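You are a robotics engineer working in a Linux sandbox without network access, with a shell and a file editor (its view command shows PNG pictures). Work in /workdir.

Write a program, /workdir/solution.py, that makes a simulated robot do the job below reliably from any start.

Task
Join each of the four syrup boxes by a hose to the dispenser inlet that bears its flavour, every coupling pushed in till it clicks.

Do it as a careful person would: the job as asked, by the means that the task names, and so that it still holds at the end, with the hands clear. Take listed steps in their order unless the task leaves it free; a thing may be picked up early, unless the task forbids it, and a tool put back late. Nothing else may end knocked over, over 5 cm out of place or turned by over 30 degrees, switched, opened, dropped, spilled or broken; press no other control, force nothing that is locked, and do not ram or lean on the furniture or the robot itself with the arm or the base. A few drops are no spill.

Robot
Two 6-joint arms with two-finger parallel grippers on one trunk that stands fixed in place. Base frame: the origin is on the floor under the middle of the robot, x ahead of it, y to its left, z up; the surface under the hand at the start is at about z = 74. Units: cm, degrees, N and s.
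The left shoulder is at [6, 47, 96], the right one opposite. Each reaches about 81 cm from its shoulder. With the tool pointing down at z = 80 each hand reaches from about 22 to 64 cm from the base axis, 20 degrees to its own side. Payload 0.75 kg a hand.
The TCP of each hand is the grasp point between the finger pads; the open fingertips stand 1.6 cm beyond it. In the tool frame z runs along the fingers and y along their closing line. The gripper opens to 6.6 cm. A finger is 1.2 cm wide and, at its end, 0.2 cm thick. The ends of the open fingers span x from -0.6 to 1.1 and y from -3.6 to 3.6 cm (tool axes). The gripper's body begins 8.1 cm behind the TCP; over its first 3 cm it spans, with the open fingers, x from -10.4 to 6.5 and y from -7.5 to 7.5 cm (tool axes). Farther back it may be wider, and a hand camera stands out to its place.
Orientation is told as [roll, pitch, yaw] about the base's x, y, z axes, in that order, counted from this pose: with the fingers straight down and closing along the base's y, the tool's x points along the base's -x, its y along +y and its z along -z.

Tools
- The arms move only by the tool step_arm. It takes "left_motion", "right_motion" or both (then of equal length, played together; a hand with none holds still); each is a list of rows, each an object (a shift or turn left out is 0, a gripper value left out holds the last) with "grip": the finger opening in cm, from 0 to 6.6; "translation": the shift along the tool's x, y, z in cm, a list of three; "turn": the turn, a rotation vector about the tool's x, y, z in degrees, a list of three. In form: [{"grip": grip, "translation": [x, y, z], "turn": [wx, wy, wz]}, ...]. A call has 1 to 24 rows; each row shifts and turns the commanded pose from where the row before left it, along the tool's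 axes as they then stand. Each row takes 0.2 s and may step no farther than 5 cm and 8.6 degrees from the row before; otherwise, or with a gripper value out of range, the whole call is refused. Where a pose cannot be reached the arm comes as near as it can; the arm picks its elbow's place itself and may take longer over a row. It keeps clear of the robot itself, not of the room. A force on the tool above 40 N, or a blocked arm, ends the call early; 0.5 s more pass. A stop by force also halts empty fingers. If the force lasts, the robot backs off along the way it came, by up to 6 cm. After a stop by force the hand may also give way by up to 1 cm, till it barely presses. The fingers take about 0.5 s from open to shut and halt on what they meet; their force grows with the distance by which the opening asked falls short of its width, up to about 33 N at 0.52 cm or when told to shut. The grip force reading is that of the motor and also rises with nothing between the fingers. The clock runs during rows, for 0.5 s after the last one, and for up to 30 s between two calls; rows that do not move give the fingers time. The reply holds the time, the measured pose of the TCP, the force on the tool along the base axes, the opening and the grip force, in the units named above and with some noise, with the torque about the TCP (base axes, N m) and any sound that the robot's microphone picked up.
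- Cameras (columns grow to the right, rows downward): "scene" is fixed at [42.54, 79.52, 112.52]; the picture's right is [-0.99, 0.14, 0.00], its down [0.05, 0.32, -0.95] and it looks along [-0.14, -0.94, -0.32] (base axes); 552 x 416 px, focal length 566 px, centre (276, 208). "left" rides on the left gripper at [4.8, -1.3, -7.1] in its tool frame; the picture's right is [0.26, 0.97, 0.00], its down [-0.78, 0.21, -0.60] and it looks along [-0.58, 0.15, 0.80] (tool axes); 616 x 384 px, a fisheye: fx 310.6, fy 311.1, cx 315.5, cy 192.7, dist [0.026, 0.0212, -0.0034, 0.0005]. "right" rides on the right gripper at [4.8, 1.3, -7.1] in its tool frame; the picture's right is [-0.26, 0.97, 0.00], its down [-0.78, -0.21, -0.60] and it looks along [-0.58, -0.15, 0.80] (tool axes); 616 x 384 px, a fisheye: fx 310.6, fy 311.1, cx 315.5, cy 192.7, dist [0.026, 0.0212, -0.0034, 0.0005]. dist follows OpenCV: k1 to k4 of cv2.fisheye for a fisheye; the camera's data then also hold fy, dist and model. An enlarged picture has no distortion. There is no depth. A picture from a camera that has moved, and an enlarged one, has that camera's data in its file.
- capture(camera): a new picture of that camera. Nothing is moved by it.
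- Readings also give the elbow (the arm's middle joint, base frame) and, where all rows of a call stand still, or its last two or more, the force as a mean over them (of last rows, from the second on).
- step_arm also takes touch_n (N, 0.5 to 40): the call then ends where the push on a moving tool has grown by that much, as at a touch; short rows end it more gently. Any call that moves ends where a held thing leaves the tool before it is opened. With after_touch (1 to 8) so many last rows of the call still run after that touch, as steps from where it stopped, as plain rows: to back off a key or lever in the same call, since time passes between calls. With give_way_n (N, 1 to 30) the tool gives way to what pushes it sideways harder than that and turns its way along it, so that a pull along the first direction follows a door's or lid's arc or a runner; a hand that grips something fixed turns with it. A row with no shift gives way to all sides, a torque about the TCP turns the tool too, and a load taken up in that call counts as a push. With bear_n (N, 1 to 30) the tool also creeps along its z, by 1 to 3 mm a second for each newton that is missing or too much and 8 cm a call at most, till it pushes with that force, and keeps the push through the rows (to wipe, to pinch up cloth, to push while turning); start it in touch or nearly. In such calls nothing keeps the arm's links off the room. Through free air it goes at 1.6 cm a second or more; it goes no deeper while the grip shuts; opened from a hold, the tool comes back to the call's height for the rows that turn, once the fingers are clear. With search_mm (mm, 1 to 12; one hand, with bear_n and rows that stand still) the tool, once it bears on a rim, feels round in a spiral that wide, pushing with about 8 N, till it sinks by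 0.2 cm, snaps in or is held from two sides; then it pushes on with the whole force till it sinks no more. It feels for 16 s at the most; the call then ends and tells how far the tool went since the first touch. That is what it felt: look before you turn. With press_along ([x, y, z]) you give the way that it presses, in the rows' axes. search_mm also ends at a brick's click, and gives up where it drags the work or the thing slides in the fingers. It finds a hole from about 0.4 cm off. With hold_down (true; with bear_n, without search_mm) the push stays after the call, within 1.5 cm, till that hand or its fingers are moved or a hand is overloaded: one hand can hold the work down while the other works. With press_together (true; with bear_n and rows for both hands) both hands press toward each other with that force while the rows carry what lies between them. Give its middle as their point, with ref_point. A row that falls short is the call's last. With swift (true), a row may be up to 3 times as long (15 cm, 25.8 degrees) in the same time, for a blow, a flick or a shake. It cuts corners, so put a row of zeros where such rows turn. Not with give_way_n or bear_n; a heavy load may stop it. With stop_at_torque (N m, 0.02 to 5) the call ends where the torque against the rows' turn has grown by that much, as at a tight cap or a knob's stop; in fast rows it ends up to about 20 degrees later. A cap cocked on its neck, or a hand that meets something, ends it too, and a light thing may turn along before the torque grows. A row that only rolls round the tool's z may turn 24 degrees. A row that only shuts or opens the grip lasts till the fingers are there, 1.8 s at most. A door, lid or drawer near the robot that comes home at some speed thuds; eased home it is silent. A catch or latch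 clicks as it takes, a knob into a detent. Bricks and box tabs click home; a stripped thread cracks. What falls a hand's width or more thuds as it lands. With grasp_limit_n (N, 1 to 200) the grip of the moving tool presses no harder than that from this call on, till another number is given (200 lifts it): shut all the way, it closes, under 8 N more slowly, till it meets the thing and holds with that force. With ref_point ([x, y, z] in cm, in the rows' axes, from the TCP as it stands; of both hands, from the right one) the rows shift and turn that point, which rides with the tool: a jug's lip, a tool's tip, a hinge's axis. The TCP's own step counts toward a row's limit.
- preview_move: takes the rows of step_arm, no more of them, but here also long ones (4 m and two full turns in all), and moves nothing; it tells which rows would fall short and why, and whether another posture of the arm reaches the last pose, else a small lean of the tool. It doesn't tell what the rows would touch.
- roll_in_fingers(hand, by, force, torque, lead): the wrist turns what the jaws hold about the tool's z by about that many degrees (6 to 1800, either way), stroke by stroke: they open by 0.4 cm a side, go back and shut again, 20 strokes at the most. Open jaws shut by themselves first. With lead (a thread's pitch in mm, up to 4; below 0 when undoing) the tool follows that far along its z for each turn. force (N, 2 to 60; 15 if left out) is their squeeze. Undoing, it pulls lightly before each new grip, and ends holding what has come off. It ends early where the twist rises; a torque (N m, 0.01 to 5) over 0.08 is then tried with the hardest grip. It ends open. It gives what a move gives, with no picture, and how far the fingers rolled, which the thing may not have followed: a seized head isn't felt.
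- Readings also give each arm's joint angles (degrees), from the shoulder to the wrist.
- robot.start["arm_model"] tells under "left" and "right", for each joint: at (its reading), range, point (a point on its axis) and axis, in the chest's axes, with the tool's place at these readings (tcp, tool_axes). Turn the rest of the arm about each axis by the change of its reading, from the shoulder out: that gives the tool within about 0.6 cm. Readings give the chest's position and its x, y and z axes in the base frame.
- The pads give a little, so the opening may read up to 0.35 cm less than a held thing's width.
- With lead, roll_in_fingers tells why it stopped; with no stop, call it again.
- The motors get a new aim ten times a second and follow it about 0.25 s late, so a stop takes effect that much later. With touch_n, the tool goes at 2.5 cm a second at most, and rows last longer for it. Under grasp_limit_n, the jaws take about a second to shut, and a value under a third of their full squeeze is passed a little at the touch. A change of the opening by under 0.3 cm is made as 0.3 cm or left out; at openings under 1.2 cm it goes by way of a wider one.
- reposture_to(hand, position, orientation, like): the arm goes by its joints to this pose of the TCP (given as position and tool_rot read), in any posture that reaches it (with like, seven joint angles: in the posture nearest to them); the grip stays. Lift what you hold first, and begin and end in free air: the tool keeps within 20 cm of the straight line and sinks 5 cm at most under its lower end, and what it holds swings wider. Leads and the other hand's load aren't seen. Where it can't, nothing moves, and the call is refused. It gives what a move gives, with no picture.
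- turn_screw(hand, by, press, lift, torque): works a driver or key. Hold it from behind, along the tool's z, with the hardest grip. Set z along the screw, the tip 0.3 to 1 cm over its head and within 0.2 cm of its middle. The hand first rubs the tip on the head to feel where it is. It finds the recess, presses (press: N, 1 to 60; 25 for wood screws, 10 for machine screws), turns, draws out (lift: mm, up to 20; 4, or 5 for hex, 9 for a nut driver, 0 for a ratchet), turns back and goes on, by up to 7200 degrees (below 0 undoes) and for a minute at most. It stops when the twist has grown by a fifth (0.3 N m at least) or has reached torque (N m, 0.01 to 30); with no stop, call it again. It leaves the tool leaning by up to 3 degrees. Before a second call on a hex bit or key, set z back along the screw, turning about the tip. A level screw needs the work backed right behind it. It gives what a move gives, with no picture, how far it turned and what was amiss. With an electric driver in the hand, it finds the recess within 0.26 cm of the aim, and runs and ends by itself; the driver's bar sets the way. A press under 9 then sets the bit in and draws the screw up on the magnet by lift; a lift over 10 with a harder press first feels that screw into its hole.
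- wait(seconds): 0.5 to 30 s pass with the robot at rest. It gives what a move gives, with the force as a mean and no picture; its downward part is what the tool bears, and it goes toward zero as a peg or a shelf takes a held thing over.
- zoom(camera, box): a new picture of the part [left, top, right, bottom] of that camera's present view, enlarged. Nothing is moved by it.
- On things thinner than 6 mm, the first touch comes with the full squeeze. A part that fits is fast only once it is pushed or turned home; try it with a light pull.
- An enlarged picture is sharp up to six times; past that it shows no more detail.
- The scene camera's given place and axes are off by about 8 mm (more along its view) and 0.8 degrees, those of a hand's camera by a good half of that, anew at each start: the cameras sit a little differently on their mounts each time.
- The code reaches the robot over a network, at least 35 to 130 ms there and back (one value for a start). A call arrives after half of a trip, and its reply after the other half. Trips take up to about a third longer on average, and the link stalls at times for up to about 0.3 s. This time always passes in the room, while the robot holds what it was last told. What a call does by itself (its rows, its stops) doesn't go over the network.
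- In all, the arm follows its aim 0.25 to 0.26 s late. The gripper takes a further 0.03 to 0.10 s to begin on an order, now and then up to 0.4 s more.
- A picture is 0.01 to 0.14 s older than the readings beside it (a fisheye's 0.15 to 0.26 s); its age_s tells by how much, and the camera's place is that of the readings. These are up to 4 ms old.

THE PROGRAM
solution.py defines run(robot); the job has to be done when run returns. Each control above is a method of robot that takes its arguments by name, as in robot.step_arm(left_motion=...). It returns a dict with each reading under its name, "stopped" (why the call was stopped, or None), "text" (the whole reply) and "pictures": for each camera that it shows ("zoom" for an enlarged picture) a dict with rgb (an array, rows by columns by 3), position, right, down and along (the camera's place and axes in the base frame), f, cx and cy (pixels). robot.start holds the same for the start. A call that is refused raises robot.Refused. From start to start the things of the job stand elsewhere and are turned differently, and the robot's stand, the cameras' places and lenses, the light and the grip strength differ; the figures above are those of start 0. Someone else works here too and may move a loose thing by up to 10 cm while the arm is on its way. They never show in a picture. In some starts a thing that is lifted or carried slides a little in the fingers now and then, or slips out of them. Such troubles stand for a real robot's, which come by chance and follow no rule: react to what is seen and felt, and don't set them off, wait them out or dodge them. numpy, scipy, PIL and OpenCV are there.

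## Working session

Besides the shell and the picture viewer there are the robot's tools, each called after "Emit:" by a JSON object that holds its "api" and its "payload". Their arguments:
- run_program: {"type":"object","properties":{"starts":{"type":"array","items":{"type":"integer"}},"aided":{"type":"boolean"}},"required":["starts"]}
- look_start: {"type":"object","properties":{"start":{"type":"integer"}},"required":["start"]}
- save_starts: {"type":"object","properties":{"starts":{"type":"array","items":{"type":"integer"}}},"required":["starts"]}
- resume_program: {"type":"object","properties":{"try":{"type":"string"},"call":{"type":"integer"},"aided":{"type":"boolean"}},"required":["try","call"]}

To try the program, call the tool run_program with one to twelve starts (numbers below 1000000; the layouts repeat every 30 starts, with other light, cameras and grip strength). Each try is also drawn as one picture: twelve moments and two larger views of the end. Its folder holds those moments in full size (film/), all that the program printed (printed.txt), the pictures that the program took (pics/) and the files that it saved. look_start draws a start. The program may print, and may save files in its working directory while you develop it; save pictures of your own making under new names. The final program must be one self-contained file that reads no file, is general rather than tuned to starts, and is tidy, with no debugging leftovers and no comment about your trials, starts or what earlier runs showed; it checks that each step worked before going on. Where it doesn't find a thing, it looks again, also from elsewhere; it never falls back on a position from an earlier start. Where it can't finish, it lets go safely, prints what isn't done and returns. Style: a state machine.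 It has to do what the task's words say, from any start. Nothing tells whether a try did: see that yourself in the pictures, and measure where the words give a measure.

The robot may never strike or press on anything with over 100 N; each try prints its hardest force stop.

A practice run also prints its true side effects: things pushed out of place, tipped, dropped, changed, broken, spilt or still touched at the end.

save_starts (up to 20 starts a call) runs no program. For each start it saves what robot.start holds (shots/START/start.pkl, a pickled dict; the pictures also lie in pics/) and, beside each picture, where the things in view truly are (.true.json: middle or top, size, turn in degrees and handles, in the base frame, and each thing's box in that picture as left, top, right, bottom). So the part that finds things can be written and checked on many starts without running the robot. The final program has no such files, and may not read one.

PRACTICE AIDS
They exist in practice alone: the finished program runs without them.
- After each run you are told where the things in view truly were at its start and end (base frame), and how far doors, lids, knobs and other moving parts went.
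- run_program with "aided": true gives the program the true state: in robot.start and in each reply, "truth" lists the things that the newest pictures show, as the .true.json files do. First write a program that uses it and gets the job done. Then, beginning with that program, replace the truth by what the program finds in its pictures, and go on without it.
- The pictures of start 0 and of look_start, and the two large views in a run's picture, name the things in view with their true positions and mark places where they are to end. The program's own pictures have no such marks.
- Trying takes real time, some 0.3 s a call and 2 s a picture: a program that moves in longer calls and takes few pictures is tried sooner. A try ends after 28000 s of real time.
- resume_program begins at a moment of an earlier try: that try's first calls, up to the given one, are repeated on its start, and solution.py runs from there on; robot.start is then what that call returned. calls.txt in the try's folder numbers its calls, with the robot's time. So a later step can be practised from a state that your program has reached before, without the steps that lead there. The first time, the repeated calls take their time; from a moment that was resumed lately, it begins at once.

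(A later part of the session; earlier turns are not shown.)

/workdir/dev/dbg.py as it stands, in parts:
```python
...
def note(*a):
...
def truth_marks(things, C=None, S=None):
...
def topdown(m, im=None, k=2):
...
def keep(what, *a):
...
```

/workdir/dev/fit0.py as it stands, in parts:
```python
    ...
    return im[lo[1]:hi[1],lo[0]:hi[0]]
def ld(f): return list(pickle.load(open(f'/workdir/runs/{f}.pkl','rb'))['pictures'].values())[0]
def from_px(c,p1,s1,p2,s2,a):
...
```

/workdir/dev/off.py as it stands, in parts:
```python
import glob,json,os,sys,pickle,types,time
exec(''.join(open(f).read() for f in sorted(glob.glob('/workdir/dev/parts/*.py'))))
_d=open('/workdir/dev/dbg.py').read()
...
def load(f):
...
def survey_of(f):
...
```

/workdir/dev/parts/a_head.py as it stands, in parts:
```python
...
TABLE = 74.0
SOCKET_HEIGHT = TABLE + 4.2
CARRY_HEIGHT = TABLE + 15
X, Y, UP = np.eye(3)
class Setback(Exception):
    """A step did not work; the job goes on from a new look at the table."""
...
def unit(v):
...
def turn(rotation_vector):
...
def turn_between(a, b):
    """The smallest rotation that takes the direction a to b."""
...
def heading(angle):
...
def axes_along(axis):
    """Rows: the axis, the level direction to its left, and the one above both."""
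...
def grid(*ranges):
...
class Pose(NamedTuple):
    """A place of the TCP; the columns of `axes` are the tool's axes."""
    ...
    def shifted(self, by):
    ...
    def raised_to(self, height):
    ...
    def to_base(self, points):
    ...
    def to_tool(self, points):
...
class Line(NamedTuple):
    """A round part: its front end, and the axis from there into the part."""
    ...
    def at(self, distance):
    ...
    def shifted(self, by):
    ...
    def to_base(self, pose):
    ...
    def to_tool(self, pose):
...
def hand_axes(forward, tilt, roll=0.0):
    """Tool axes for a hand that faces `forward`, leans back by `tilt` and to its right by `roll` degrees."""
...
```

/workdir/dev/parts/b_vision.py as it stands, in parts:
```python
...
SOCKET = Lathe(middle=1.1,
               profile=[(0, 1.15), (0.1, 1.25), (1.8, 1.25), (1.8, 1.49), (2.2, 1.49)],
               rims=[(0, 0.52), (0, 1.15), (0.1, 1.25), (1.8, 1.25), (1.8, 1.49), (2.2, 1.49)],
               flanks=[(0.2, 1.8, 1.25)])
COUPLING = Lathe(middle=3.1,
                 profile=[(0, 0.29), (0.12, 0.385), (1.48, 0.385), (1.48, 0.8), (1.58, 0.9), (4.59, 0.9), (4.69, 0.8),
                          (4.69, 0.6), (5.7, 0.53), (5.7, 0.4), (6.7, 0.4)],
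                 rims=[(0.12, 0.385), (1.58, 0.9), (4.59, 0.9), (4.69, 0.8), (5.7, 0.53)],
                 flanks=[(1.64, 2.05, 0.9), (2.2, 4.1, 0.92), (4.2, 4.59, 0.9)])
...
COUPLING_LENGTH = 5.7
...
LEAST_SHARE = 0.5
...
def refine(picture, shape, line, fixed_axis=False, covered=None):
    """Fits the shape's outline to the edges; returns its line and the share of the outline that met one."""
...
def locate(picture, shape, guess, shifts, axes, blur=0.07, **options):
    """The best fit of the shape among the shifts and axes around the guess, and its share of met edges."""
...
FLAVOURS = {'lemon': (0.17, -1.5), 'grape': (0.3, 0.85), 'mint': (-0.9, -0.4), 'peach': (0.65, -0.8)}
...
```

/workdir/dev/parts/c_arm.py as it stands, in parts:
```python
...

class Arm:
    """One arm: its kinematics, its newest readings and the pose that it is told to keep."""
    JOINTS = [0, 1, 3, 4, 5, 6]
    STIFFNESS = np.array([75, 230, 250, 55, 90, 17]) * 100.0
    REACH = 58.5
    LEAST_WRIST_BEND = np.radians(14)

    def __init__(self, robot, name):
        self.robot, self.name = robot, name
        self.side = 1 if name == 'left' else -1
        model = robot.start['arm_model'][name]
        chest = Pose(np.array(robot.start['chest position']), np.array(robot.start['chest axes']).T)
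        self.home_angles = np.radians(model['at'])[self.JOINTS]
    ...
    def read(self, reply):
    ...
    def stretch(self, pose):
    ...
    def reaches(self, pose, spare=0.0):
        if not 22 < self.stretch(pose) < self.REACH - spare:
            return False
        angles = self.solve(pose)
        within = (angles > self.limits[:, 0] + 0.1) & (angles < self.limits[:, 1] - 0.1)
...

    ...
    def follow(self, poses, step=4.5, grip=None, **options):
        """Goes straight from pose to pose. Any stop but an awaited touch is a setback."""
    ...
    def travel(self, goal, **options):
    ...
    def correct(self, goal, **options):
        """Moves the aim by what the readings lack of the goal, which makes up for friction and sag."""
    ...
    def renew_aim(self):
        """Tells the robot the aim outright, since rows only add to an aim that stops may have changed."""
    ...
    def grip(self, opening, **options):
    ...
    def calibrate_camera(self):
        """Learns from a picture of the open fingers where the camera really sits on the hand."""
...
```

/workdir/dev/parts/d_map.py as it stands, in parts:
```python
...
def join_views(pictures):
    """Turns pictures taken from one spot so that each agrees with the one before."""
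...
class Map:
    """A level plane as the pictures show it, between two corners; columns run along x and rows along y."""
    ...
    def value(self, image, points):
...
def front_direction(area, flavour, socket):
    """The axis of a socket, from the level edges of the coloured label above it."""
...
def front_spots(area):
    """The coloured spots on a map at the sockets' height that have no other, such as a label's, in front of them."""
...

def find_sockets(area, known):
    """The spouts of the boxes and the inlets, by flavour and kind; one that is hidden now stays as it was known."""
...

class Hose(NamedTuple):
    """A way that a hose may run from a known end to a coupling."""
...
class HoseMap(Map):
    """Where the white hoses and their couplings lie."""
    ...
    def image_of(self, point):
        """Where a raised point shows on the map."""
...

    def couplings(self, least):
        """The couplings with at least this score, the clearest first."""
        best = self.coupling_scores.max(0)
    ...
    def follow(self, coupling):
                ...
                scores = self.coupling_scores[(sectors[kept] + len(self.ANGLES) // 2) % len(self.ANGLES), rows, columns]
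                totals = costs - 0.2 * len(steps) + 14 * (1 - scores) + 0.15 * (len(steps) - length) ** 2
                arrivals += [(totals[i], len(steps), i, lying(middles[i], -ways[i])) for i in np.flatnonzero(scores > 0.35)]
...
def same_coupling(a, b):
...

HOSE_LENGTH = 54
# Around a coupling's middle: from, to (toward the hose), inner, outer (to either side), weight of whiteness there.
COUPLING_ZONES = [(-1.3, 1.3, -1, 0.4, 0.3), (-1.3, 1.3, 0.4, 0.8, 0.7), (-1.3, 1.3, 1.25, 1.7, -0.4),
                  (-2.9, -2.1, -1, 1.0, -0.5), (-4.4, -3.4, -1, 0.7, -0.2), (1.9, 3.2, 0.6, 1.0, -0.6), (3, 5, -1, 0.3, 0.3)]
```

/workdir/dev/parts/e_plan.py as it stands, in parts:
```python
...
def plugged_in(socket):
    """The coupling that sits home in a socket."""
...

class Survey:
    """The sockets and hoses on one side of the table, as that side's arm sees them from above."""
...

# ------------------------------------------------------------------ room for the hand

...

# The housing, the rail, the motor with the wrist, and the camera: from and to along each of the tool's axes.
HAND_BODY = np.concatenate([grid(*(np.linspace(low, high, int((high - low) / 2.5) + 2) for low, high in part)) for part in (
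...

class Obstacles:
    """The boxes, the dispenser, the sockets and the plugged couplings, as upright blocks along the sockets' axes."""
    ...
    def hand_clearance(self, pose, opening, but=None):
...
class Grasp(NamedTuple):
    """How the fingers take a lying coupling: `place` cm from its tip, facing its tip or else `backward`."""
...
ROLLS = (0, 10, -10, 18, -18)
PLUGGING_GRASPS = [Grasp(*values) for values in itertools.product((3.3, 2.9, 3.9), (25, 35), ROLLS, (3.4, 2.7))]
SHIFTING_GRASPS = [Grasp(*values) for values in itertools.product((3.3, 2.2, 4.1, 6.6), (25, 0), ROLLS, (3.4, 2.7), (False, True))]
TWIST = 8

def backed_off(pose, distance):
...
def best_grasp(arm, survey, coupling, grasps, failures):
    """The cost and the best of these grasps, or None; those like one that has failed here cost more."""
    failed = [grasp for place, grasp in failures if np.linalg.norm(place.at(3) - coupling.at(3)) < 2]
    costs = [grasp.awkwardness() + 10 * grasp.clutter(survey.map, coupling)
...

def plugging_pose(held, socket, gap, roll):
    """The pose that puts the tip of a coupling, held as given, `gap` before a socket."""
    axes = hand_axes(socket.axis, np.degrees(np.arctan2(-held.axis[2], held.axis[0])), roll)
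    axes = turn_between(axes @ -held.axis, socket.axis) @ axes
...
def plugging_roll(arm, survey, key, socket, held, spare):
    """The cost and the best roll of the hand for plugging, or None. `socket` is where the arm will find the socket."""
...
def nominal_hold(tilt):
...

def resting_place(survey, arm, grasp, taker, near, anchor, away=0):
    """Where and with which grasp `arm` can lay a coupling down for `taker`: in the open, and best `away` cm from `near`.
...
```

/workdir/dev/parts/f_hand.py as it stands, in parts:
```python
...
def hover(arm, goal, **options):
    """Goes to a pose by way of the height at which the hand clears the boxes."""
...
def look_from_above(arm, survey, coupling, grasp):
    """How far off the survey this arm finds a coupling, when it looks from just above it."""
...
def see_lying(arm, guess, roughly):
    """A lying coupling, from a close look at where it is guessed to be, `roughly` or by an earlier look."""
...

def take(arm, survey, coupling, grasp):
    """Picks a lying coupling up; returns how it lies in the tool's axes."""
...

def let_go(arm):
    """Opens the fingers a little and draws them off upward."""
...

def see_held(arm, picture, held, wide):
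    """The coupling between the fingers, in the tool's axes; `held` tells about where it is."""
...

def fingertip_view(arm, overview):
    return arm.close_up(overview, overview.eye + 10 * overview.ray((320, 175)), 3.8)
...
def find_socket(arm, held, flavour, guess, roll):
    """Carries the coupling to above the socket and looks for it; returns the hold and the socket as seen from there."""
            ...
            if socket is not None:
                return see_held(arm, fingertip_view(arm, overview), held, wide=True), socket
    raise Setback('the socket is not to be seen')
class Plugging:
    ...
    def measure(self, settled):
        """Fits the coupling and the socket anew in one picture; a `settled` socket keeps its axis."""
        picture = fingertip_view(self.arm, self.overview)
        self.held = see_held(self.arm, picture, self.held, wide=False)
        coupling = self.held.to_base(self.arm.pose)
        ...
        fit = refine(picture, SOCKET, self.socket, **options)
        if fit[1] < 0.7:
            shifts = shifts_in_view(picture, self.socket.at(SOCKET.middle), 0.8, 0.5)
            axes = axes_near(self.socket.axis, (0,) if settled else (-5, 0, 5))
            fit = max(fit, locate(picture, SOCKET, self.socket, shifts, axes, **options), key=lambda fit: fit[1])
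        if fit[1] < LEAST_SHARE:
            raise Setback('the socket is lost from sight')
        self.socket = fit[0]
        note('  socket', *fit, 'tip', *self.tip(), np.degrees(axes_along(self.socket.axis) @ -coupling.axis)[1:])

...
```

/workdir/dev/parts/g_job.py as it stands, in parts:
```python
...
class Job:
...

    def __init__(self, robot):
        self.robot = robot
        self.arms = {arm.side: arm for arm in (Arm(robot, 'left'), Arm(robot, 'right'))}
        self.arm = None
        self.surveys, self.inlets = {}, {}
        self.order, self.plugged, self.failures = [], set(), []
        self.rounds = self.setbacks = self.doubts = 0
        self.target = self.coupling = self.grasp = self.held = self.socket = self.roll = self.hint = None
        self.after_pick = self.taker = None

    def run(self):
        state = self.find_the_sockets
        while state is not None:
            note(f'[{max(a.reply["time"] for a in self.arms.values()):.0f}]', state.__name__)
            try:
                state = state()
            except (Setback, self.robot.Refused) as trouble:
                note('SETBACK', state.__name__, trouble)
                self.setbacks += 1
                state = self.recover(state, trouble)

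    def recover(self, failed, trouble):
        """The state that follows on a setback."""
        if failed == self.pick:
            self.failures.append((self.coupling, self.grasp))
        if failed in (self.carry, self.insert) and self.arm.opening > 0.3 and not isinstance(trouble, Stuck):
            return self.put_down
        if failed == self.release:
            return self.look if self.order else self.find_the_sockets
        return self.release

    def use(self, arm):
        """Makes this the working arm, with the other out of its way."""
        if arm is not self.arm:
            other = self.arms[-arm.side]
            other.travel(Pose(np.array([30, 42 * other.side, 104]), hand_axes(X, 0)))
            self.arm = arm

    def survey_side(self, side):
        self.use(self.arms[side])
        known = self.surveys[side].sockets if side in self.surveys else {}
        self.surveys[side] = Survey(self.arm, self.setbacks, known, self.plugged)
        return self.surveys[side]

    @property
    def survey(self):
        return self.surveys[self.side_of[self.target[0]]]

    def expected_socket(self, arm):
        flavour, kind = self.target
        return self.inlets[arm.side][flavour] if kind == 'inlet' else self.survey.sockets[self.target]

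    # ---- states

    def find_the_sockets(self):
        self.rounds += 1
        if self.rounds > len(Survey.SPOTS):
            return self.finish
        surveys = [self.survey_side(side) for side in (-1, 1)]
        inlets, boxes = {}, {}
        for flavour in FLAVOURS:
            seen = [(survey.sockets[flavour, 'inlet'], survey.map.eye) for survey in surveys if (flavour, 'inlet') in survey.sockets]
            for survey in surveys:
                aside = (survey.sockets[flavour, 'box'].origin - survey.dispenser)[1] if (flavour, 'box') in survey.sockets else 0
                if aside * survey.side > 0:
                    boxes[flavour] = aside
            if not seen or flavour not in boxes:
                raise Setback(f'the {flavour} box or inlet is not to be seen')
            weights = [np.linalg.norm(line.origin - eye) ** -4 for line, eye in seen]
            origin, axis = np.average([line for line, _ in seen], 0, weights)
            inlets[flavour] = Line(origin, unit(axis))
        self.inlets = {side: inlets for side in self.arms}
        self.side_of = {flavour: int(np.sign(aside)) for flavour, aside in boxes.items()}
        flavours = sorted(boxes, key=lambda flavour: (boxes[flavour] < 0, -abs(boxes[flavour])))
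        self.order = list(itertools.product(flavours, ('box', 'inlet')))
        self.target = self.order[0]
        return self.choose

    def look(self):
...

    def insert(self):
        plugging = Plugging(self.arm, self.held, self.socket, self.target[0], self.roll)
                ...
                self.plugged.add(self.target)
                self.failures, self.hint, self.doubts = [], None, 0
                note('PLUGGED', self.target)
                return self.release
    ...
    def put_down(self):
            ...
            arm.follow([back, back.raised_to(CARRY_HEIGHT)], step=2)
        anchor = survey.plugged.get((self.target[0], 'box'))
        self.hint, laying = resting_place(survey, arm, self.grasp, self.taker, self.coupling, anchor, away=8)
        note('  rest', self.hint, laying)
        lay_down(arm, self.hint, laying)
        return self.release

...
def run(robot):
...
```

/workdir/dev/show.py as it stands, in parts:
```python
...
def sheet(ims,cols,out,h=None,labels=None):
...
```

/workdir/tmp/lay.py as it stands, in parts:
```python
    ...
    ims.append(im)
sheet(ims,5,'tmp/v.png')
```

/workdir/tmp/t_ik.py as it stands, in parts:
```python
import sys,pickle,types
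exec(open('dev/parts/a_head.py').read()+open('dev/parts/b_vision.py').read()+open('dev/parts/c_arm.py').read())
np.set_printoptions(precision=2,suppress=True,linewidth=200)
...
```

```bash
cd /workdir; cat > tmp/t21.py <<'E'
exec(open('dev/off.py').read())
for r in (0,3,8,14,22,27):
    allt=[]
    for f in ('scene','left','right'):
        t=json.load(open(f'/workdir/shots/{r}/pics/000_{f}.true.json')); t=t if isinstance(t,list) else t['things']; allt+=t
    C,S=truth_marks(allt)
    for f in ('s002','s004'):
        t=time.time(); s=survey_of(f'runs/027_start{r}/{f}.pkl'); dt=time.time()-t
        P=[];Q=[]
        for c in s.loose:
            o=min(C,key=lambda o:np.linalg.norm(o.at(3.1)-c.at(3.1))); 
            if np.linalg.norm(o.at(3.1)-c.at(3.1))<3.5: P.append(c.at(3.1)[:2]-o.at(3.1)[:2]); Q.append(o.at(3.1)[1]*s.side>s.dispenser[1]*s.side)
        P=np.array(P); Q=np.array(Q)
        print(r,s.side,'own',P[Q].mean(0),'far',P[~Q].mean(0) if (~Q).any() else '', {k[0][0]+k[1][0]:(v.origin-S[k].origin)[:2].round(1).tolist() for k,v in s.sockets.items() if k in S and (k[1]=='box' or k[0]=='grape')}, f'{dt:.1f}s')
E
python3 tmp/t21.py
```

```text
0 -1 own [0.4 0.4] far [0.25 0.73] {'gb': [0.5, 0.7], 'mb': [0.8, 0.4], 'pb': [1.3, -0.2]} 0.7s
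0 1 own [0.75 1.45] far [1.2  2.72] {'gb': [0.9, 2.1]} 0.7s
3 -1 own [ 1.12 -0.75] far [ 1.96 -1.42] {'gb': [1.3, -2.2], 'gi': [1.7, -1.5], 'mb': [0.7, -1.6]} 0.7s
3 1 own [ 0.24 -0.97] far [ 1.07 -2.49] {'gb': [0.5, -0.4], 'gi': [1.1, -0.9]} 0.7s
8 -1 own [0.84 0.18] far [1.27 0.39] {'gi': [1.3, -0.2], 'gb': [1.4, -0.3], 'mb': [0.7, -0.1]} 0.7s
8 1 own [ 0.33 -3.25] far  {'gb': [0.6, -2.4], 'gi': [2.3, -4.5]} 0.7s
14 -1 own [0.14 0.79] far [-0.    1.68] {'gi': [0.5, 1.0], 'gb': [0.3, 1.1]} 0.7s
14 1 own [-0.2   1.01] far [0.29 1.48] {'lb': [-0.2, 1.5], 'gb': [-0.1, 1.5], 'gi': [-0.1, 2.2]} 0.7s
22 -1 own [-0.88  0.79] far [-1.08  2.02] {'gb': [-0.7, 1.1], 'mb': [-1.3, 0.5]} 0.7s
22 1 own [ 0.38 -1.28] far [ 1.51 -2.76] {'lb': [0.3, -0.7], 'gb': [0.9, -0.6], 'mb': [1.5, -2.1]} 0.7s
27 -1 own [ 0.62 -0.36] far  {'gi': [1.1, -1.4]} 0.7s
27 1 own [-0.43  0.02] far [-0.08 -0.9 ] {'lb': [-0.4, -0.9], 'gb': [-0.1, -0.1], 'gi': [0.1, -0.3]} 0.7s
```

```bash
cd /workdir; cat > tmp/t22.py <<'E'
exec(open('dev/off.py').read())
ims=[]
for f in ('027_start8/s132','027_start8/s134','027_start14/s153','027_start27/s121'):
    s=survey_of(f'runs/{f}.pkl'); m=s.map; best=m.coupling_scores.max(0)
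    a,px=topdown(m,k=2.2); b,_=topdown(m,m.white,k=2.2)
    for c in m.couplings(0.4):
        v=m.value(best,c.at(3.1)[None,None])[0,0]; cv2.line(b,px(c.origin),px(c.at(3.1)),(255,0,0),1); cv2.putText(b,f'{v:.2f}',px(c.at(3.1))+8,0,.45,(255,255,0),1)
    ims+= [a[60:520,:700],b[60:520,:700]]
sheet(ims,2,'tmp/v.png',400)
E
ls runs/027_start14/s15*; python3 tmp/t22.py && echo ok
```

```text
runs/027_start14/s153.pkl
runs/027_start14/s156.pkl
runs/027_start14/s159.pkl
ok
```

View /workdir/tmp/v.png

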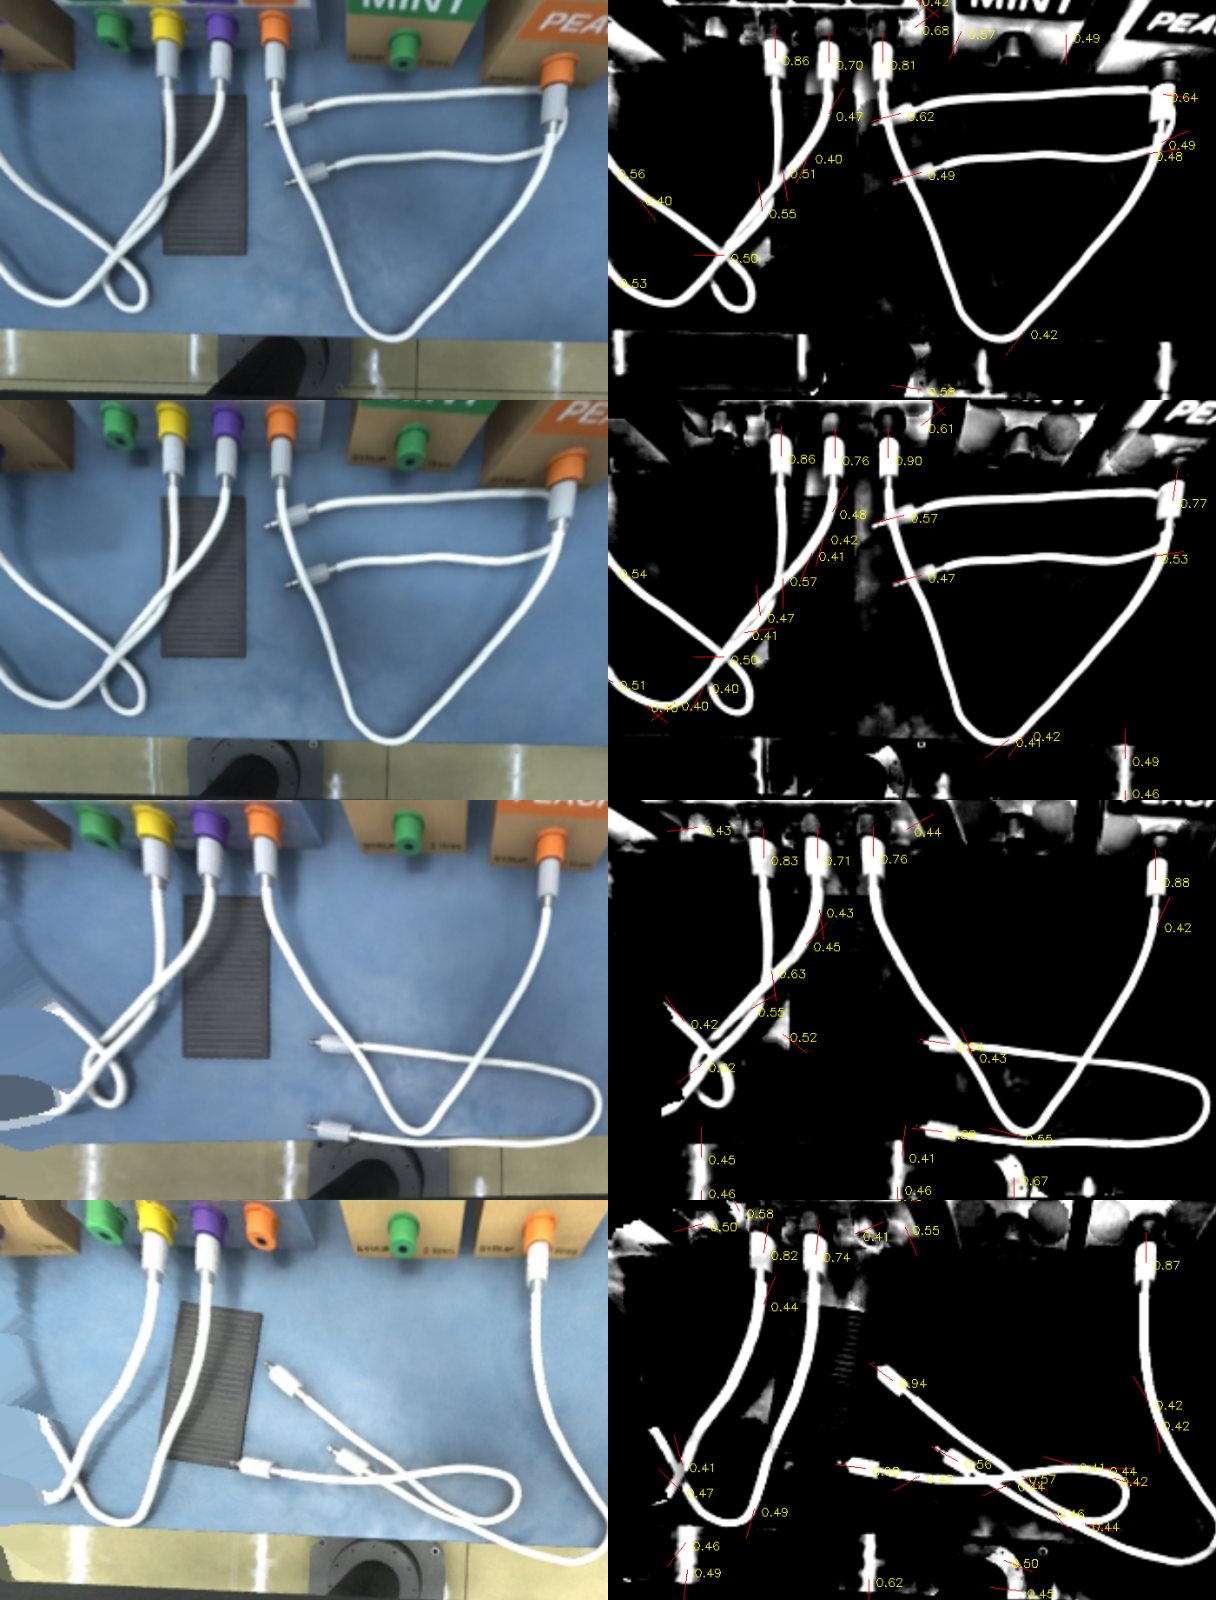

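```bash
cd /workdir; cp -r dev/parts dev/parts_027; python3 - <<'E'
import re
def sub(f, a, b, n=1):
    p='/workdir/dev/parts/'+f; s=open(p).read()
    assert a in s, (f,a[:60]); open(p,'w').write(s.replace(a,b,n))
def between(f,a,b,new):
    p='/workdir/dev/parts/'+f; s=open(p).read(); i=s.index(a); j=s.index(b,i) if b else len(s); open(p,'w').write(s[:i]+new+s[j:])

# ---- arm
sub('c_arm.py','''class Arm:
    """One arm''','''# The hand's housing, its rail, the motor with the wrist, and the camera: from and to along each of the tool's axes.
HAND_BODY = np.concatenate([grid(*(np.linspace(low, high, int((high - low) / 2.5) + 2) for low, high in part)) for part in (
    [(-10.4, -5), (-2.4, 2.4), (-14, -9.3)], [(-3, 3), (-7.5, 7.5), (-10.5, -7.6)],
    [(-3.3, 3), (-3, 3), (-28, -10)], [(3.5, 7), (-3.3, 3.3), (-10, -6.5)])])


class Arm:
    """One arm''')
sub('c_arm.py','''    LEAST_WRIST_BEND = np.radians(14)
''','''    LEAST_WRIST_BEND = np.radians(14)
    TRUNK_FRONT, TRUNK_TOP = 16.8, 90
''')
sub('c_arm.py','''        if not 22 < self.stretch(pose) < self.REACH - spare:
            return False
''','''        x, _, z = pose.to_base(HAND_BODY).T
        blocked = (x < self.TRUNK_FRONT + 0.4 * spare) & (z < self.TRUNK_TOP) | (z < TABLE + 1.5)
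        if blocked.any() or not 22 < self.stretch(pose) < self.REACH - spare:
            return False
''')

# ---- map
between('d_map.py','def find_sockets(','class Hose(','''def find_sockets(area):
    """The spouts of the boxes and the inlets that the map shows, by flavour and kind."""
    spots, sockets = front_spots(area), {}
    for flavour, point in spots:
        in_row = any(name != flavour and 3.5 < np.linalg.norm(other - point) < 7 for name, other in spots)
        sockets.setdefault((flavour, 'inlet' if in_row else 'box'), point)
    row = sorted((point for (_, kind), point in sockets.items() if kind == 'inlet'), key=lambda point: point[1])
    if len(row) < 3:
        raise Setback('the inlets are not in sight')
    for (flavour, kind), point in sockets.items():
        axis = front_direction(area, flavour, point) if kind == 'box' else unit(np.cross(row[-1] - row[0], UP))
        sockets[flavour, kind] = Line(point - SOCKET.middle * axis, axis)
    return sockets


def track_sockets(area, known):
    """The known sockets where the map shows them, and the keys of those it does show; the others shift with the rest."""
    spots = front_spots(area)
    shifts = {key: [point - line.at(SOCKET.middle) for flavour, point in spots if flavour == key[0]] for key, line in known.items()}
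    small = [shift for options in shifts.values() for shift in options if np.linalg.norm(shift) < 7]
    if len(small) < 2:
        raise Setback('the sockets are not in sight')
    common = np.median(small, 0)
    sockets, seen = {}, set()
    for key, line in known.items():
        # A box may have been moved aside; a spot that lies farther back is its label.
        near = [shift for shift in shifts[key] if np.linalg.norm(shift - common) < (12 if key[1] == 'box' else 2.5)
                and (shift - common)[0] < 3]
        sockets[key] = line.shifted(min(near, key=lambda shift: np.linalg.norm(shift - common), default=common))
        seen.update([key] if near else [])
    return sockets, seen


''')
sub('d_map.py','''    def couplings(self, least):
''','''    def score(self, coupling):
        """How much the map looks like this coupling."""
        sector = round(np.arctan2(*coupling.axis[1::-1]) / self.ANGLES[1]) % len(self.ANGLES)
        return self.value(self.coupling_scores[sector], coupling.at(COUPLING.middle)[None, None]).item()

    def couplings(self, least):
''')
sub('d_map.py',"+ 14 * (1 - scores) +","+ UNLIKENESS * (1 - scores) +")
sub('d_map.py','''HOSE_LENGTH = 54
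''','''HOSE_LENGTH = 54
# What it costs to take for a coupling something that is wholly unlike one, and to do without a traced way.
UNLIKENESS, UNTRACED = 14, 22
''')

# ---- plan
between('e_plan.py','class Survey:','# ------------------------------------------------------------------ room for the hand','''def middle_of_inlets(sockets):
    return np.mean([line.origin for (_, kind), line in sockets.items() if kind == 'inlet'], 0)


def look_over(arm, middle, attempt):
    """Pictures of the arm's side of the table, all from one spot; each attempt has another."""
    x, y, z = [(31, 19, 109), (34, 24, 108), (28, 14, 108), (28, 24, 110)][attempt % 4]
    spot, pictures = np.array([x, middle + y * arm.side, z]), []
    for pitch in np.radians([-31, -17, -3, 11, 25]):
        axes = turn(-pitch * Y) @ hand_axes(heading(np.radians(-15 * arm.side)), 0)
        arm.travel(Pose(spot - axes @ arm.camera, axes), grip=6.6)
        if not arm.calibrated:
            arm.calibrate_camera()
        pictures.append(arm.picture())
    join_views(pictures)
    return pictures


def socket_map(pictures):
    middle = pictures[0].eye[1]
    return Map(pictures, (35, middle - 46), (72, middle + 46), SOCKET_HEIGHT)


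class Survey:
    """The sockets and hoses on one side of the table, from pictures that are turned by a `correction` first."""

    def __init__(self, side, pictures, correction, sockets, plugged):
        self.side, self.pictures, self.sockets, self.keys = side, pictures, sockets, set(plugged)
        self.correction = np.eye(3)
        self.read(correction)

    def read(self, correction):
        self.correction = correction @ self.correction
        for picture in self.pictures:
            picture.axes = picture.axes @ correction.T
        self.sockets, self.seen = track_sockets(socket_map(self.pictures), self.sockets)
        self.dispenser = middle_of_inlets(self.sockets)
        middle = self.dispenser + [-15, 18 * self.side, 0]
        self.map = HoseMap(self.pictures, middle - [27, 42, 0], middle + [27, 42, 0])
        self.edge = self.table_edge()
        self.plugged = {key: plugged_in(self.sockets[key]) for key in self.keys}
        self.obstacles = Obstacles(self.sockets, self.plugged)
        self.loose = [coupling for coupling in self.map.couplings(0.42) if self.is_loose(coupling)]

    def amend(self, surveyed, found):
        """Turns the pictures so that a point lies where the hand has found it."""
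        self.read(turn_between(unit(surveyed - self.map.eye), unit(np.r_[found[:2], surveyed[2]] - self.map.eye)))

    def table_edge(self):
        """How far ahead of the robot the table begins."""
        chroma = self.map.log[..., ::2] - self.map.log[..., 1:2]
        table = np.median(chroma[np.abs(self.map.points[..., 0] - self.dispenser[0] + 12) < 8], 0)
        share = (np.linalg.norm(chroma - table, axis=2) < 0.15).mean(0)
        return self.map.points[0, np.argmax(share > 0.35), 0]

    def is_loose(self, coupling):
        """Whether something that looks like a coupling lies on the table and is none of the plugged ones."""
        middle = coupling.at(COUPLING.middle)
        for other in self.plugged.values():
            along, aside, _ = axes_along(other.axis) @ (middle - self.map.image_of(other.at(COUPLING.middle)))
            if np.hypot(along, aside) < 1.5 or (abs(along) < 5 and abs(aside) < 2 and abs(coupling.axis @ other.axis) > 0.8):
                return False
        return self.edge - 2 < middle[0] < self.dispenser[0] + 2

    def empty_sockets(self):
        """The sockets that should hold a coupling but plainly do not."""
        def bare(coupling):
            cells = self.map.image_of(coupling.at(COUPLING.middle)) + grid([-0.5, 0, 0.5], [-0.5, 0, 0.5], [0])[None]
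            return self.map.value(self.map.white + ~self.map.clear, cells).max() < 0.15
        return {key for key in self.seen & self.keys if bare(self.plugged[key])}

    def certainty(self, coupling):
        """From 0 for what may as well be a crossing of hoses, to 1 for what surely is a coupling."""
        return np.clip((self.map.score(coupling) - 0.6) / 0.3, 0, 1)

    def own(self, hint=None):
        """The likeliest loose couplings that belong to this side, which those do that are near the hint."""
        alone = sum((self.sockets[key].origin - self.dispenser)[1] * self.side < 0 for key in self.keys if key[1] == 'box') >= 2
        return [coupling for coupling in self.loose if (coupling.at(8) - self.dispenser)[1] * self.side > 0
                or (alone and self.certainty(coupling) > 0.3) or (hint and distance(hint.place, coupling) < 7)][:12]

    def hoses_from(self, coupling):
        return [hose for hose in self.map.follow(coupling) if self.is_loose(hose.end)]

    def first_ends(self):
        """Pairs (cost, coupling) for a box.

        The rearmost hose goes first, lest the other sweep it off the table; and of its ends the one
        from which it will curve toward the inlets without a loop.
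        """
        ends = []
        for coupling in self.own():
            hose = min(self.hoses_from(coupling) + [Hose(coupling.at(np.arange(6, 9)[:, None]), coupling, UNTRACED)],
                       key=lambda hose: hose.cost)
            steps = np.diff(hose.path, axis=0)
            curve = self.side * np.cross(steps[:-1], steps[1:])[:, 2].sum()
            unlikeness = hose.cost + UNLIKENESS * (1 - self.map.score(coupling))
            ends.append((0.7 * unlikeness + 0.4 * (hose.path[:, 0].mean() - self.edge) + 2 * np.clip(1 - curve, 0, 2), coupling, hose))
        ends.sort(key=lambda end: end[0])
        keep('ends', self, ends)
        return [(cost, coupling) for cost, coupling, _ in ends[:4]]

    def far_ends(self, key, hint, spare_hose):
        """The couplings that may end the hose that is plugged in here, as pairs (cost, coupling), the likeliest first.

        An end costs what its own hose costs, plus the best account of the couplings that are then left over.
        """
        own = self.own(hint)
        ways = [(coupling, way) for coupling in own for way in self.hoses_from(coupling)] if spare_hose else []
        hoses = self.hoses_from(self.plugged[key])
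        hoses += [Hose(np.zeros((1, 3)), coupling, UNTRACED + UNLIKENESS * (1 - self.map.score(coupling))) for coupling in own]

        def left_over(*used):
            return 12 * sum(self.certainty(coupling) for coupling in own if not any(same_coupling(coupling, end) for end in used))

        ends = []
        for hose in hoses:
            accounts = [way.cost + UNLIKENESS * (1 - self.map.score(start)) + 0.5 * (cdist(way.path, hose.path).min(1) < 0.6).sum()
                        + left_over(hose.end, start, way.end)
                        for start, way in ways if not (same_coupling(start, hose.end) or same_coupling(way.end, hose.end))]
            end = next((coupling for coupling in self.loose if same_coupling(coupling, hose.end)), hose.end)
            cost = hose.cost + min(accounts + [UNTRACED * spare_hose + left_over(hose.end)])
            ends.append((cost - (hint.weight * np.exp(-(distance(hint.place, end) / 6) ** 2) if hint else 0), end, hose))
        ends.sort(key=lambda end: end[0])
        keep('ends', self, ends)
        return [(cost, end) for i, (cost, end, _) in enumerate(ends) if not any(same_coupling(end, e[1]) for e in ends[:i])]


class Hint(NamedTuple):
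    """Where the free end of a hose was last known to lie, and how much that counts."""
    place: Line
    weight: float


def distance(a, b):
    """How far two couplings lie apart."""
    return np.linalg.norm((a.at(COUPLING.middle) - b.at(COUPLING.middle))[:2])


''')
between('e_plan.py',"# The housing, the rail, the motor","class Obstacles",'')
sub('e_plan.py','''SHIFTING_GRASPS = [Grasp(*values) for values in itertools.product((3.3, 2.2, 4.1, 6.6), (25, 0), ROLLS, (3.4, 2.7), (False, True))]''',
'''SHIFTING_GRASPS = [Grasp(*values) for values in itertools.product((3.3, 2.2, 4.1, 6.6), (25, 0), ROLLS, (3.4, 2.7), (False, True))]
SHIFTING_GRASPS += [Grasp(3.3, tilt, roll, 2.5) for tilt in (25, 0) for roll in (27, -27)]''')
sub('e_plan.py',"if np.linalg.norm(place.at(3) - coupling.at(3)) < 2]","if distance(place, coupling) < 3]")
between('e_plan.py','def resting_place(',None,'''def resting_place(survey, arm, grasp, taker, before, anchor):
    """Where and with which grasp `arm` can lay a coupling down for `taker`, in the open and away from where it lay `before`.

    A hose that is let go takes the shape of a V. Its ends point away from the V's bend, which should stay on the table.
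    `anchor` is the coupling at the far end of the hose, if that is plugged in.
    """
    area, leg = survey.map, 0.48 * HOSE_LENGTH
    rears = grid(np.arange(survey.edge + 5, survey.dispenser[0] - 10, 1.2),
                 survey.dispenser[1] + survey.side * np.arange(-18, 40, 1.2), [TABLE + 0.9])
    bends = (before if anchor is None else anchor).at(COUPLING_LENGTH + leg) * [1, 1, 0] + (TABLE + 0.9) * UP
    for _ in range(30):
        if anchor is not None:
            start = anchor.at(COUPLING_LENGTH) * [1, 1, 0] + (TABLE + 0.9) * UP
            bends = start + leg * unit(bends - start)
        bends = rears + leg * unit(bends - rears)
    axes = unit(bends - rears)
    room = area.CELL * ndimage.distance_transform_edt(area.white < 0.6).astype('f4')
    bodies = rears[:, None] - np.arange(-1, 6)[:, None] * axes[:, None]
    costs = 1.2 * (2.5 - np.minimum(area.value(room, bodies), 2.5)).mean(1) ** 2 + 0.3 * np.maximum(0, survey.edge - bends[:, 0]) ** 2
    if anchor is not None:
        costs += np.maximum(0, np.linalg.norm(rears - start, axis=1) - 1.6 * leg) ** 2
    options = []
    for cost, rear, axis in zip(costs, rears, axes):
        place = Line(rear - COUPLING_LENGTH * axis, axis)
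        cost += 0.1 * abs(distance(place, before) - 8)
        for hand, pose, spare in ((arm, grasp._replace(roll=0).pose(place), 0), (taker, Grasp().pose(place), 4)):
            cost += 0.15 * max(0, hand.stretch(pose) + spare - hand.REACH) ** 2 + max(0, hand.TRUNK_FRONT + 12 - pose.position[0])
        options.append((cost, place))
    for cost, place in sorted(options, key=lambda option: option[0])[:400]:
        for laying in (grasp._replace(roll=roll, opening=2.7) for roll in ROLLS):
            pose = laying.pose(place)
            if (all(arm.reaches(each, spare=1) for each in (pose, pose.raised_to(CARRY_HEIGHT + 2)))
                    and min(survey.obstacles.hand_clearance(each, 3.4) for each in (pose, Grasp().pose(place))) > 2.5):
                note('  rest', cost, place, laying)
                return place, laying
    raise Setback('there is no place to lay the coupling down')
''')

# ---- hand
between('f_hand.py','def take(','def let_go(','''def approach(arm, survey, coupling, grasp):
    """Brings the open fingers over a surveyed coupling; returns that as the hand finds it."""
    coupling = coupling.shifted(look_from_above(arm, survey, coupling, grasp))
    hover(arm, backed_off(grasp.pose(coupling), 5.5), grip=4.2)
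    return see_lying(arm, coupling, roughly=True)


def take(arm, coupling, grasp):
    """Picks a lying coupling up from just above it; returns how it lies in the tool's axes."""
    arm.correct(backed_off(grasp.pose(coupling), 3.2))
    coupling = see_lying(arm, coupling, roughly=False)
    goal, upward = grasp.pose(coupling), grasp.upward(coupling)
    for height in (2.4, 1.4, 0.6, 0, 0):
        if (arm.pose.position - goal.position) @ upward > 0.25:
            arm.correct(goal.shifted(height * upward), grip=grasp.opening)
        note('   down', (arm.pose.position - goal.position) @ axes_along(coupling.axis).T, np.array(arm.reply[arm.name + '_force']))
        if (arm.pose.position - goal.position) @ upward > height + 1.2:
            break
    if (arm.pose.position - goal.position) @ upward > 0.7:
        raise Setback('a finger has come down on something')
    arm.grip(0, grasp_limit_n=12 if grasp.on_hose else 200)
    note('  opening', arm.opening)
    check_grip(arm, grasp)
    held = coupling.to_tool(arm.pose)
    lifted = arm.pose.shifted(1.5 * UP)
    arm.follow([lifted, lifted.shifted(2 * coupling.axis + UP), backed_off(lifted, 5).raised_to(CARRY_HEIGHT)], step=2.5)
    check_grip(arm, grasp)
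    return held


def check_grip(arm, grasp):
    least, most = (0.25, 1.3) if grasp.on_hose else (1.45, 2.0)
    if not least < arm.opening < most:
        raise Setback('the fingers do not hold the coupling')


def lay_down(arm, place, grasp):
    goal = grasp.pose(place)
    hover(arm, goal.shifted(3 * UP), step=3)
    arm.correct(goal.shifted(1.5 * UP))
    arm.correct(goal.shifted(0.3 * UP))
    note('  laid', arm.pose.position - goal.position)


''')
between('f_hand.py','def see_held(','def fingertip_view(','''def see_held(arm, picture, held):
    """The coupling between the fingers, in the tool's axes; where it is not to be made out, it stays as it was `held`."""
    guess = held.to_base(arm.pose)
    coupling, share = refine(picture, COUPLING, guess)
    if share < 0.65:
        shifts = grid(np.arange(-1.4, 1.41, 0.1), np.arange(-0.4, 0.41, 0.1), np.arange(-0.9, 0.91, 0.15))
        pitched = [turn(np.radians(pitch) * arm.pose.axes[:, 1]) @ guess.axis for pitch in range(-30, 31, 5)]
        coupling, share = max((coupling, share), locate(picture, COUPLING, guess, shifts @ axes_along(guess.axis), pitched),
                              key=lambda fit: fit[1])
    coupling = coupling.to_tool(arm.pose)
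    note('  held', coupling, share)
    between_fingers = abs(coupling.at(COUPLING.middle)[1]) < 0.35 and abs(coupling.axis[1]) < 0.2
    return coupling if share > LEAST_SHARE and between_fingers else held


''')
sub('f_hand.py',"held, wide=True), socket","held), socket")
sub('f_hand.py',"self.held, wide=False)","self.held)")
sub('f_hand.py','''        if fit[1] < 0.7:
            shifts''','''        if 0 < fit[1] < 0.7:
            shifts''')
sub('f_hand.py','''        if fit[1] < LEAST_SHARE:
            raise Setback('the socket is lost from sight')
        self.socket = fit[0]
''','''        if fit[1] > LEAST_SHARE:
            self.socket = fit[0]
''')
sub('f_hand.py','''"""Fits the coupling and the socket anew in one picture; a `settled` socket keeps its axis."""''','''"""Fits the coupling and, unless that hides it, the socket anew in one picture; a `settled` socket keeps its axis."""''')

# ---- job
between('g_job.py','    def __init__(self, robot):','    def run(self):','''    def __init__(self, robot):
        self.robot = robot
        self.arms = {arm.side: arm for arm in (Arm(robot, 'left'), Arm(robot, 'right'))}
        self.corrections = {side: np.eye(3) for side in self.arms}
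        self.sockets, self.side_of, self.order, self.plugged = {}, {}, [], set()
        self.rounds = self.attempt = 0
        self.arm = self.taker = self.survey = self.target = self.hint = None
        self.coupling = self.grasp = self.held = self.socket = self.roll = self.after_pick = None
        self.start_afresh()

    def start_afresh(self):
        """Forgets what went wrong with the last target."""
        self.failed_grasps, self.phantoms, self.failed_ways = [], [], []
        self.doubts, self.doubtful = 0, False

''')
between('g_job.py','    def run(self):','    def use(self','''    def run(self):
        state = self.find_the_sockets
        while state is not None:
            note(f'[{max(a.reply["time"] for a in self.arms.values()):.0f}]', state.__name__)
            try:
                state = state()
            except (Setback, self.robot.Refused) as trouble:
                note('SETBACK', state.__name__, trouble)
                self.attempt += 1
                state = self.recover(state, trouble)

    def recover(self, failed, trouble):
        """The state that follows on a setback."""
        if failed in (self.go_to_coupling, self.pick):
            self.failed_grasps.append((self.coupling, self.grasp))
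        if failed == self.go_to_coupling:
            self.phantoms.append(self.coupling)
        if failed in (self.carry, self.insert):
            self.failed_ways.append((self.arm, self.grasp.tilt))
            if self.arm.opening > 0.3 and not isinstance(trouble, Stuck):
                return self.put_down
        if failed == self.release:
            return self.look if self.order else self.find_the_sockets
        return None if failed == self.finish else self.release

''')
between('g_job.py','    def survey_side(','    def insert(self):','''    def survey_side(self, side):
        self.use(self.arms[side])
        pictures = look_over(self.arm, middle_of_inlets(self.sockets)[1], self.attempt)
        keep('survey', pictures, self, side)
        self.survey = Survey(side, pictures, self.corrections[side], self.sockets, self.plugged)
        self.sockets = self.survey.sockets

    def amend(self, surveyed, found):
        """Lets what the hand has found from nearby correct this survey and the later ones of its side."""
        self.survey.amend(surveyed, found)
        self.corrections[self.survey.side], self.sockets = self.survey.correction, self.survey.sockets

    def candidates(self):
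        """The couplings that may serve for the target, as pairs (cost, coupling)."""
        survey, (flavour, kind) = self.survey, self.target
        spare_hose = any(side == survey.side and (name, 'box') not in self.plugged for name, side in self.side_of.items())
        ends = survey.first_ends() if kind == 'box' else survey.far_ends((flavour, 'box'), self.hint, spare_hose)
        ends = sorted(((cost + 8 * (1 - survey.certainty(end)) * sum(distance(end, place) < 3 for place in self.phantoms), end)
                       for cost, end in ends), key=lambda end: end[0])
        note('  ends', *[f'{cost:.1f}@{end.at(3)[:2]}' for cost, end in ends[:4]])
        self.doubtful = kind == 'inlet' and spare_hose and len(ends) > 1 and ends[1][0] - ends[0][0] < 4 and self.doubts < 3
        return ends if kind == 'box' else ends[:1]

    # ---- states

    def find_the_sockets(self):
        self.rounds += 1
        if self.rounds > 4:
            return self.finish
        found = {}
        for side, arm in self.arms.items():
            self.use(arm)
            found[side] = find_sockets(socket_map(look_over(arm, 0, self.attempt)))
        both = [key for key in found[1] if key in found[-1] and key[1] == 'inlet']
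        offset = np.median([found[1][key].origin - found[-1][key].origin for key in both], 0)
        middle = middle_of_inlets({**found[1], **found[-1]})[1]
        for key in itertools.product(FLAVOURS, ('box', 'inlet')):
            lines = [(side, sockets[key].shifted(-side * offset / 2)) for side, sockets in found.items() if key in sockets]
            if not lines:
                raise Setback(f'the {key[0]} {key[1]} is not to be seen')
            side, self.sockets[key] = max(lines, key=lambda item: item[0] * (item[1].origin[1] - middle))
        aside = {flavour: self.sockets[flavour, 'box'].origin[1] - middle for flavour in FLAVOURS}
        self.side_of = {flavour: int(np.sign(aside[flavour])) for flavour in FLAVOURS}
        # First the side whose hoses have to change hands, while there is room for that; on each side the outer box first.
        flavours = sorted(FLAVOURS, key=lambda flavour: (aside[flavour] * (middle + 2) > 0, -abs(aside[flavour])))
        self.order = list(itertools.product(flavours, ('box', 'inlet')))
        return self.look

    def look(self):
        self.rounds += 1
        self.target = next((key for key in self.order if key not in self.plugged), None)
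        if self.target is None or self.rounds > self.MOST_ROUNDS:
            return self.finish
        self.survey_side(self.side_of[self.target[0]])
        if self.survey.empty_sockets():
            note('EMPTY', self.survey.empty_sockets())
            self.plugged -= self.survey.empty_sockets()
            return self.look
        return self.choose

    def choose(self):
        """Settles which coupling which hand takes how, and whether it goes to the socket or to another place first."""
        survey, candidates = self.survey, self.candidates()
        self.doubts += self.doubtful
        if self.doubtful and self.doubts == 1:
            raise Setback('it is not clear which coupling ends the hose')
        plugging = {(arm, tilt): plugging_roll(arm, survey, self.target, self.sockets[self.target], nominal_hold(tilt), 1)
                    for arm in self.arms.values() for tilt in (25, 35)}
        plugging = {way: found[0] + 2 * self.failed_ways.count(way) for way, found in plugging.items() if found is not None}
        note('  target', self.target, {(a.name, t): round(c, 1) for (a, t), c in plugging.items()})
        if not plugging or not candidates:
            raise Setback('no coupling is to be seen' if plugging else 'no hand reaches the socket')
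        self.taker = min(plugging, key=plugging.get)[0]
        ways = [(cost, arm, [grasp for grasp in PLUGGING_GRASPS if grasp.tilt == tilt], self.carry)
                for (arm, tilt), cost in plugging.items() if not self.doubtful]
        ways += [(min(plugging.values()) + 8, arm, SHIFTING_GRASPS, self.put_down) for arm in self.arms.values()]
        plans = []
        for (rank, coupling), (cost, arm, grasps, then) in itertools.product(candidates, ways):
            found = best_grasp(arm, survey, coupling, grasps, self.failed_grasps)
            if found is not None:
                plans.append((rank + cost + found[0], arm, coupling, found[1], then))
        if not plans:
            raise Setback('no coupling can be grasped')
        cost, arm, self.coupling, self.grasp, self.after_pick = min(plans, key=lambda plan: plan[0])
        note('  plan', cost, arm.name, self.coupling, self.grasp, self.after_pick.__name__, 'doubtful' * int(self.doubtful))
        keep('plan', self, arm)
        self.use(arm)
        return self.go_to_coupling

    def go_to_coupling(self):
        found = approach(self.arm, self.survey, self.coupling, self.grasp)
        if self.target[1] == 'box':
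            hoses = self.survey.hoses_from(self.coupling)
            self.hint = Hint(hoses[0].end.shifted(found.origin - self.coupling.origin), 4) if hoses else None
        self.amend(self.coupling.at(COUPLING.middle), found.at(COUPLING.middle))
        self.coupling = found
        return self.pick

    def pick(self):
        self.held = take(self.arm, self.coupling, self.grasp)
        return self.after_pick

    def carry(self):
        """Brings the coupling to above the socket, and finds the socket and the roll of the hand for it."""
        arm, (flavour, kind), guess = self.arm, self.target, self.sockets[self.target]
        way = plugging_roll(arm, self.survey, self.target, guess, nominal_hold(self.grasp.tilt), 0)
        if way is None:
            raise Setback('the socket is out of reach')
        arm.renew_aim()
        self.held, self.socket = find_socket(arm, self.held, flavour, guess, way[1])
        check_grip(arm, self.grasp)
        note('  guess', self.socket.origin - guess.origin)
        if kind == 'inlet':
            self.amend(guess.origin, self.socket.origin)
        else:
            self.sockets[self.target] = Line(np.r_[self.socket.origin[:2], SOCKET_HEIGHT], unit(self.socket.axis * [1, 1, 0]))
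        way = plugging_roll(arm, self.survey, self.target, self.socket, self.held, 0)
        note('  roll', way, 'place', -self.held.origin @ self.held.axis, 'tilt', tilt_of(self.held))
        if way is None or -self.held.origin @ self.held.axis < 2.45 or tilt_of(self.held) > 45:
            raise Setback('the coupling cannot be plugged in as it lies in the fingers')
        self.roll = way[1]
        return self.insert

''')
sub('g_job.py','''                self.failures, self.hint, self.doubts = [], None, 0
''','''                self.start_afresh()
''')
between('g_job.py',"        anchor = survey.plugged.get(","        return self.release\n\n    def release",'''        anchor = survey.plugged.get((self.target[0], 'box'))
        place, laying = resting_place(survey, arm, self.grasp, self.taker, self.coupling, anchor)
        self.hint = Hint(place, 0 if self.doubtful else 20)
        lay_down(arm, place, laying)
''')
sub('e_plan.py','''def plugging_pose(held''','''def tilt_of(held):
    """By how many degrees the hand leans back when the coupling that it holds is level."""
    return np.degrees(np.arctan2(-held.axis[2], held.axis[0]))


def plugging_pose(held''')
sub('e_plan.py',"np.degrees(np.arctan2(-held.axis[2], held.axis[0])), roll)","tilt_of(held), roll)")
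E
grep -n "surveyed = " dev/parts/e_plan.py
```

```text
268:            surveyed = [plugging_pose(held, survey.sockets[key], -STEM_LENGTH, roll + twist) for twist in (TWIST, -TWIST)]
```

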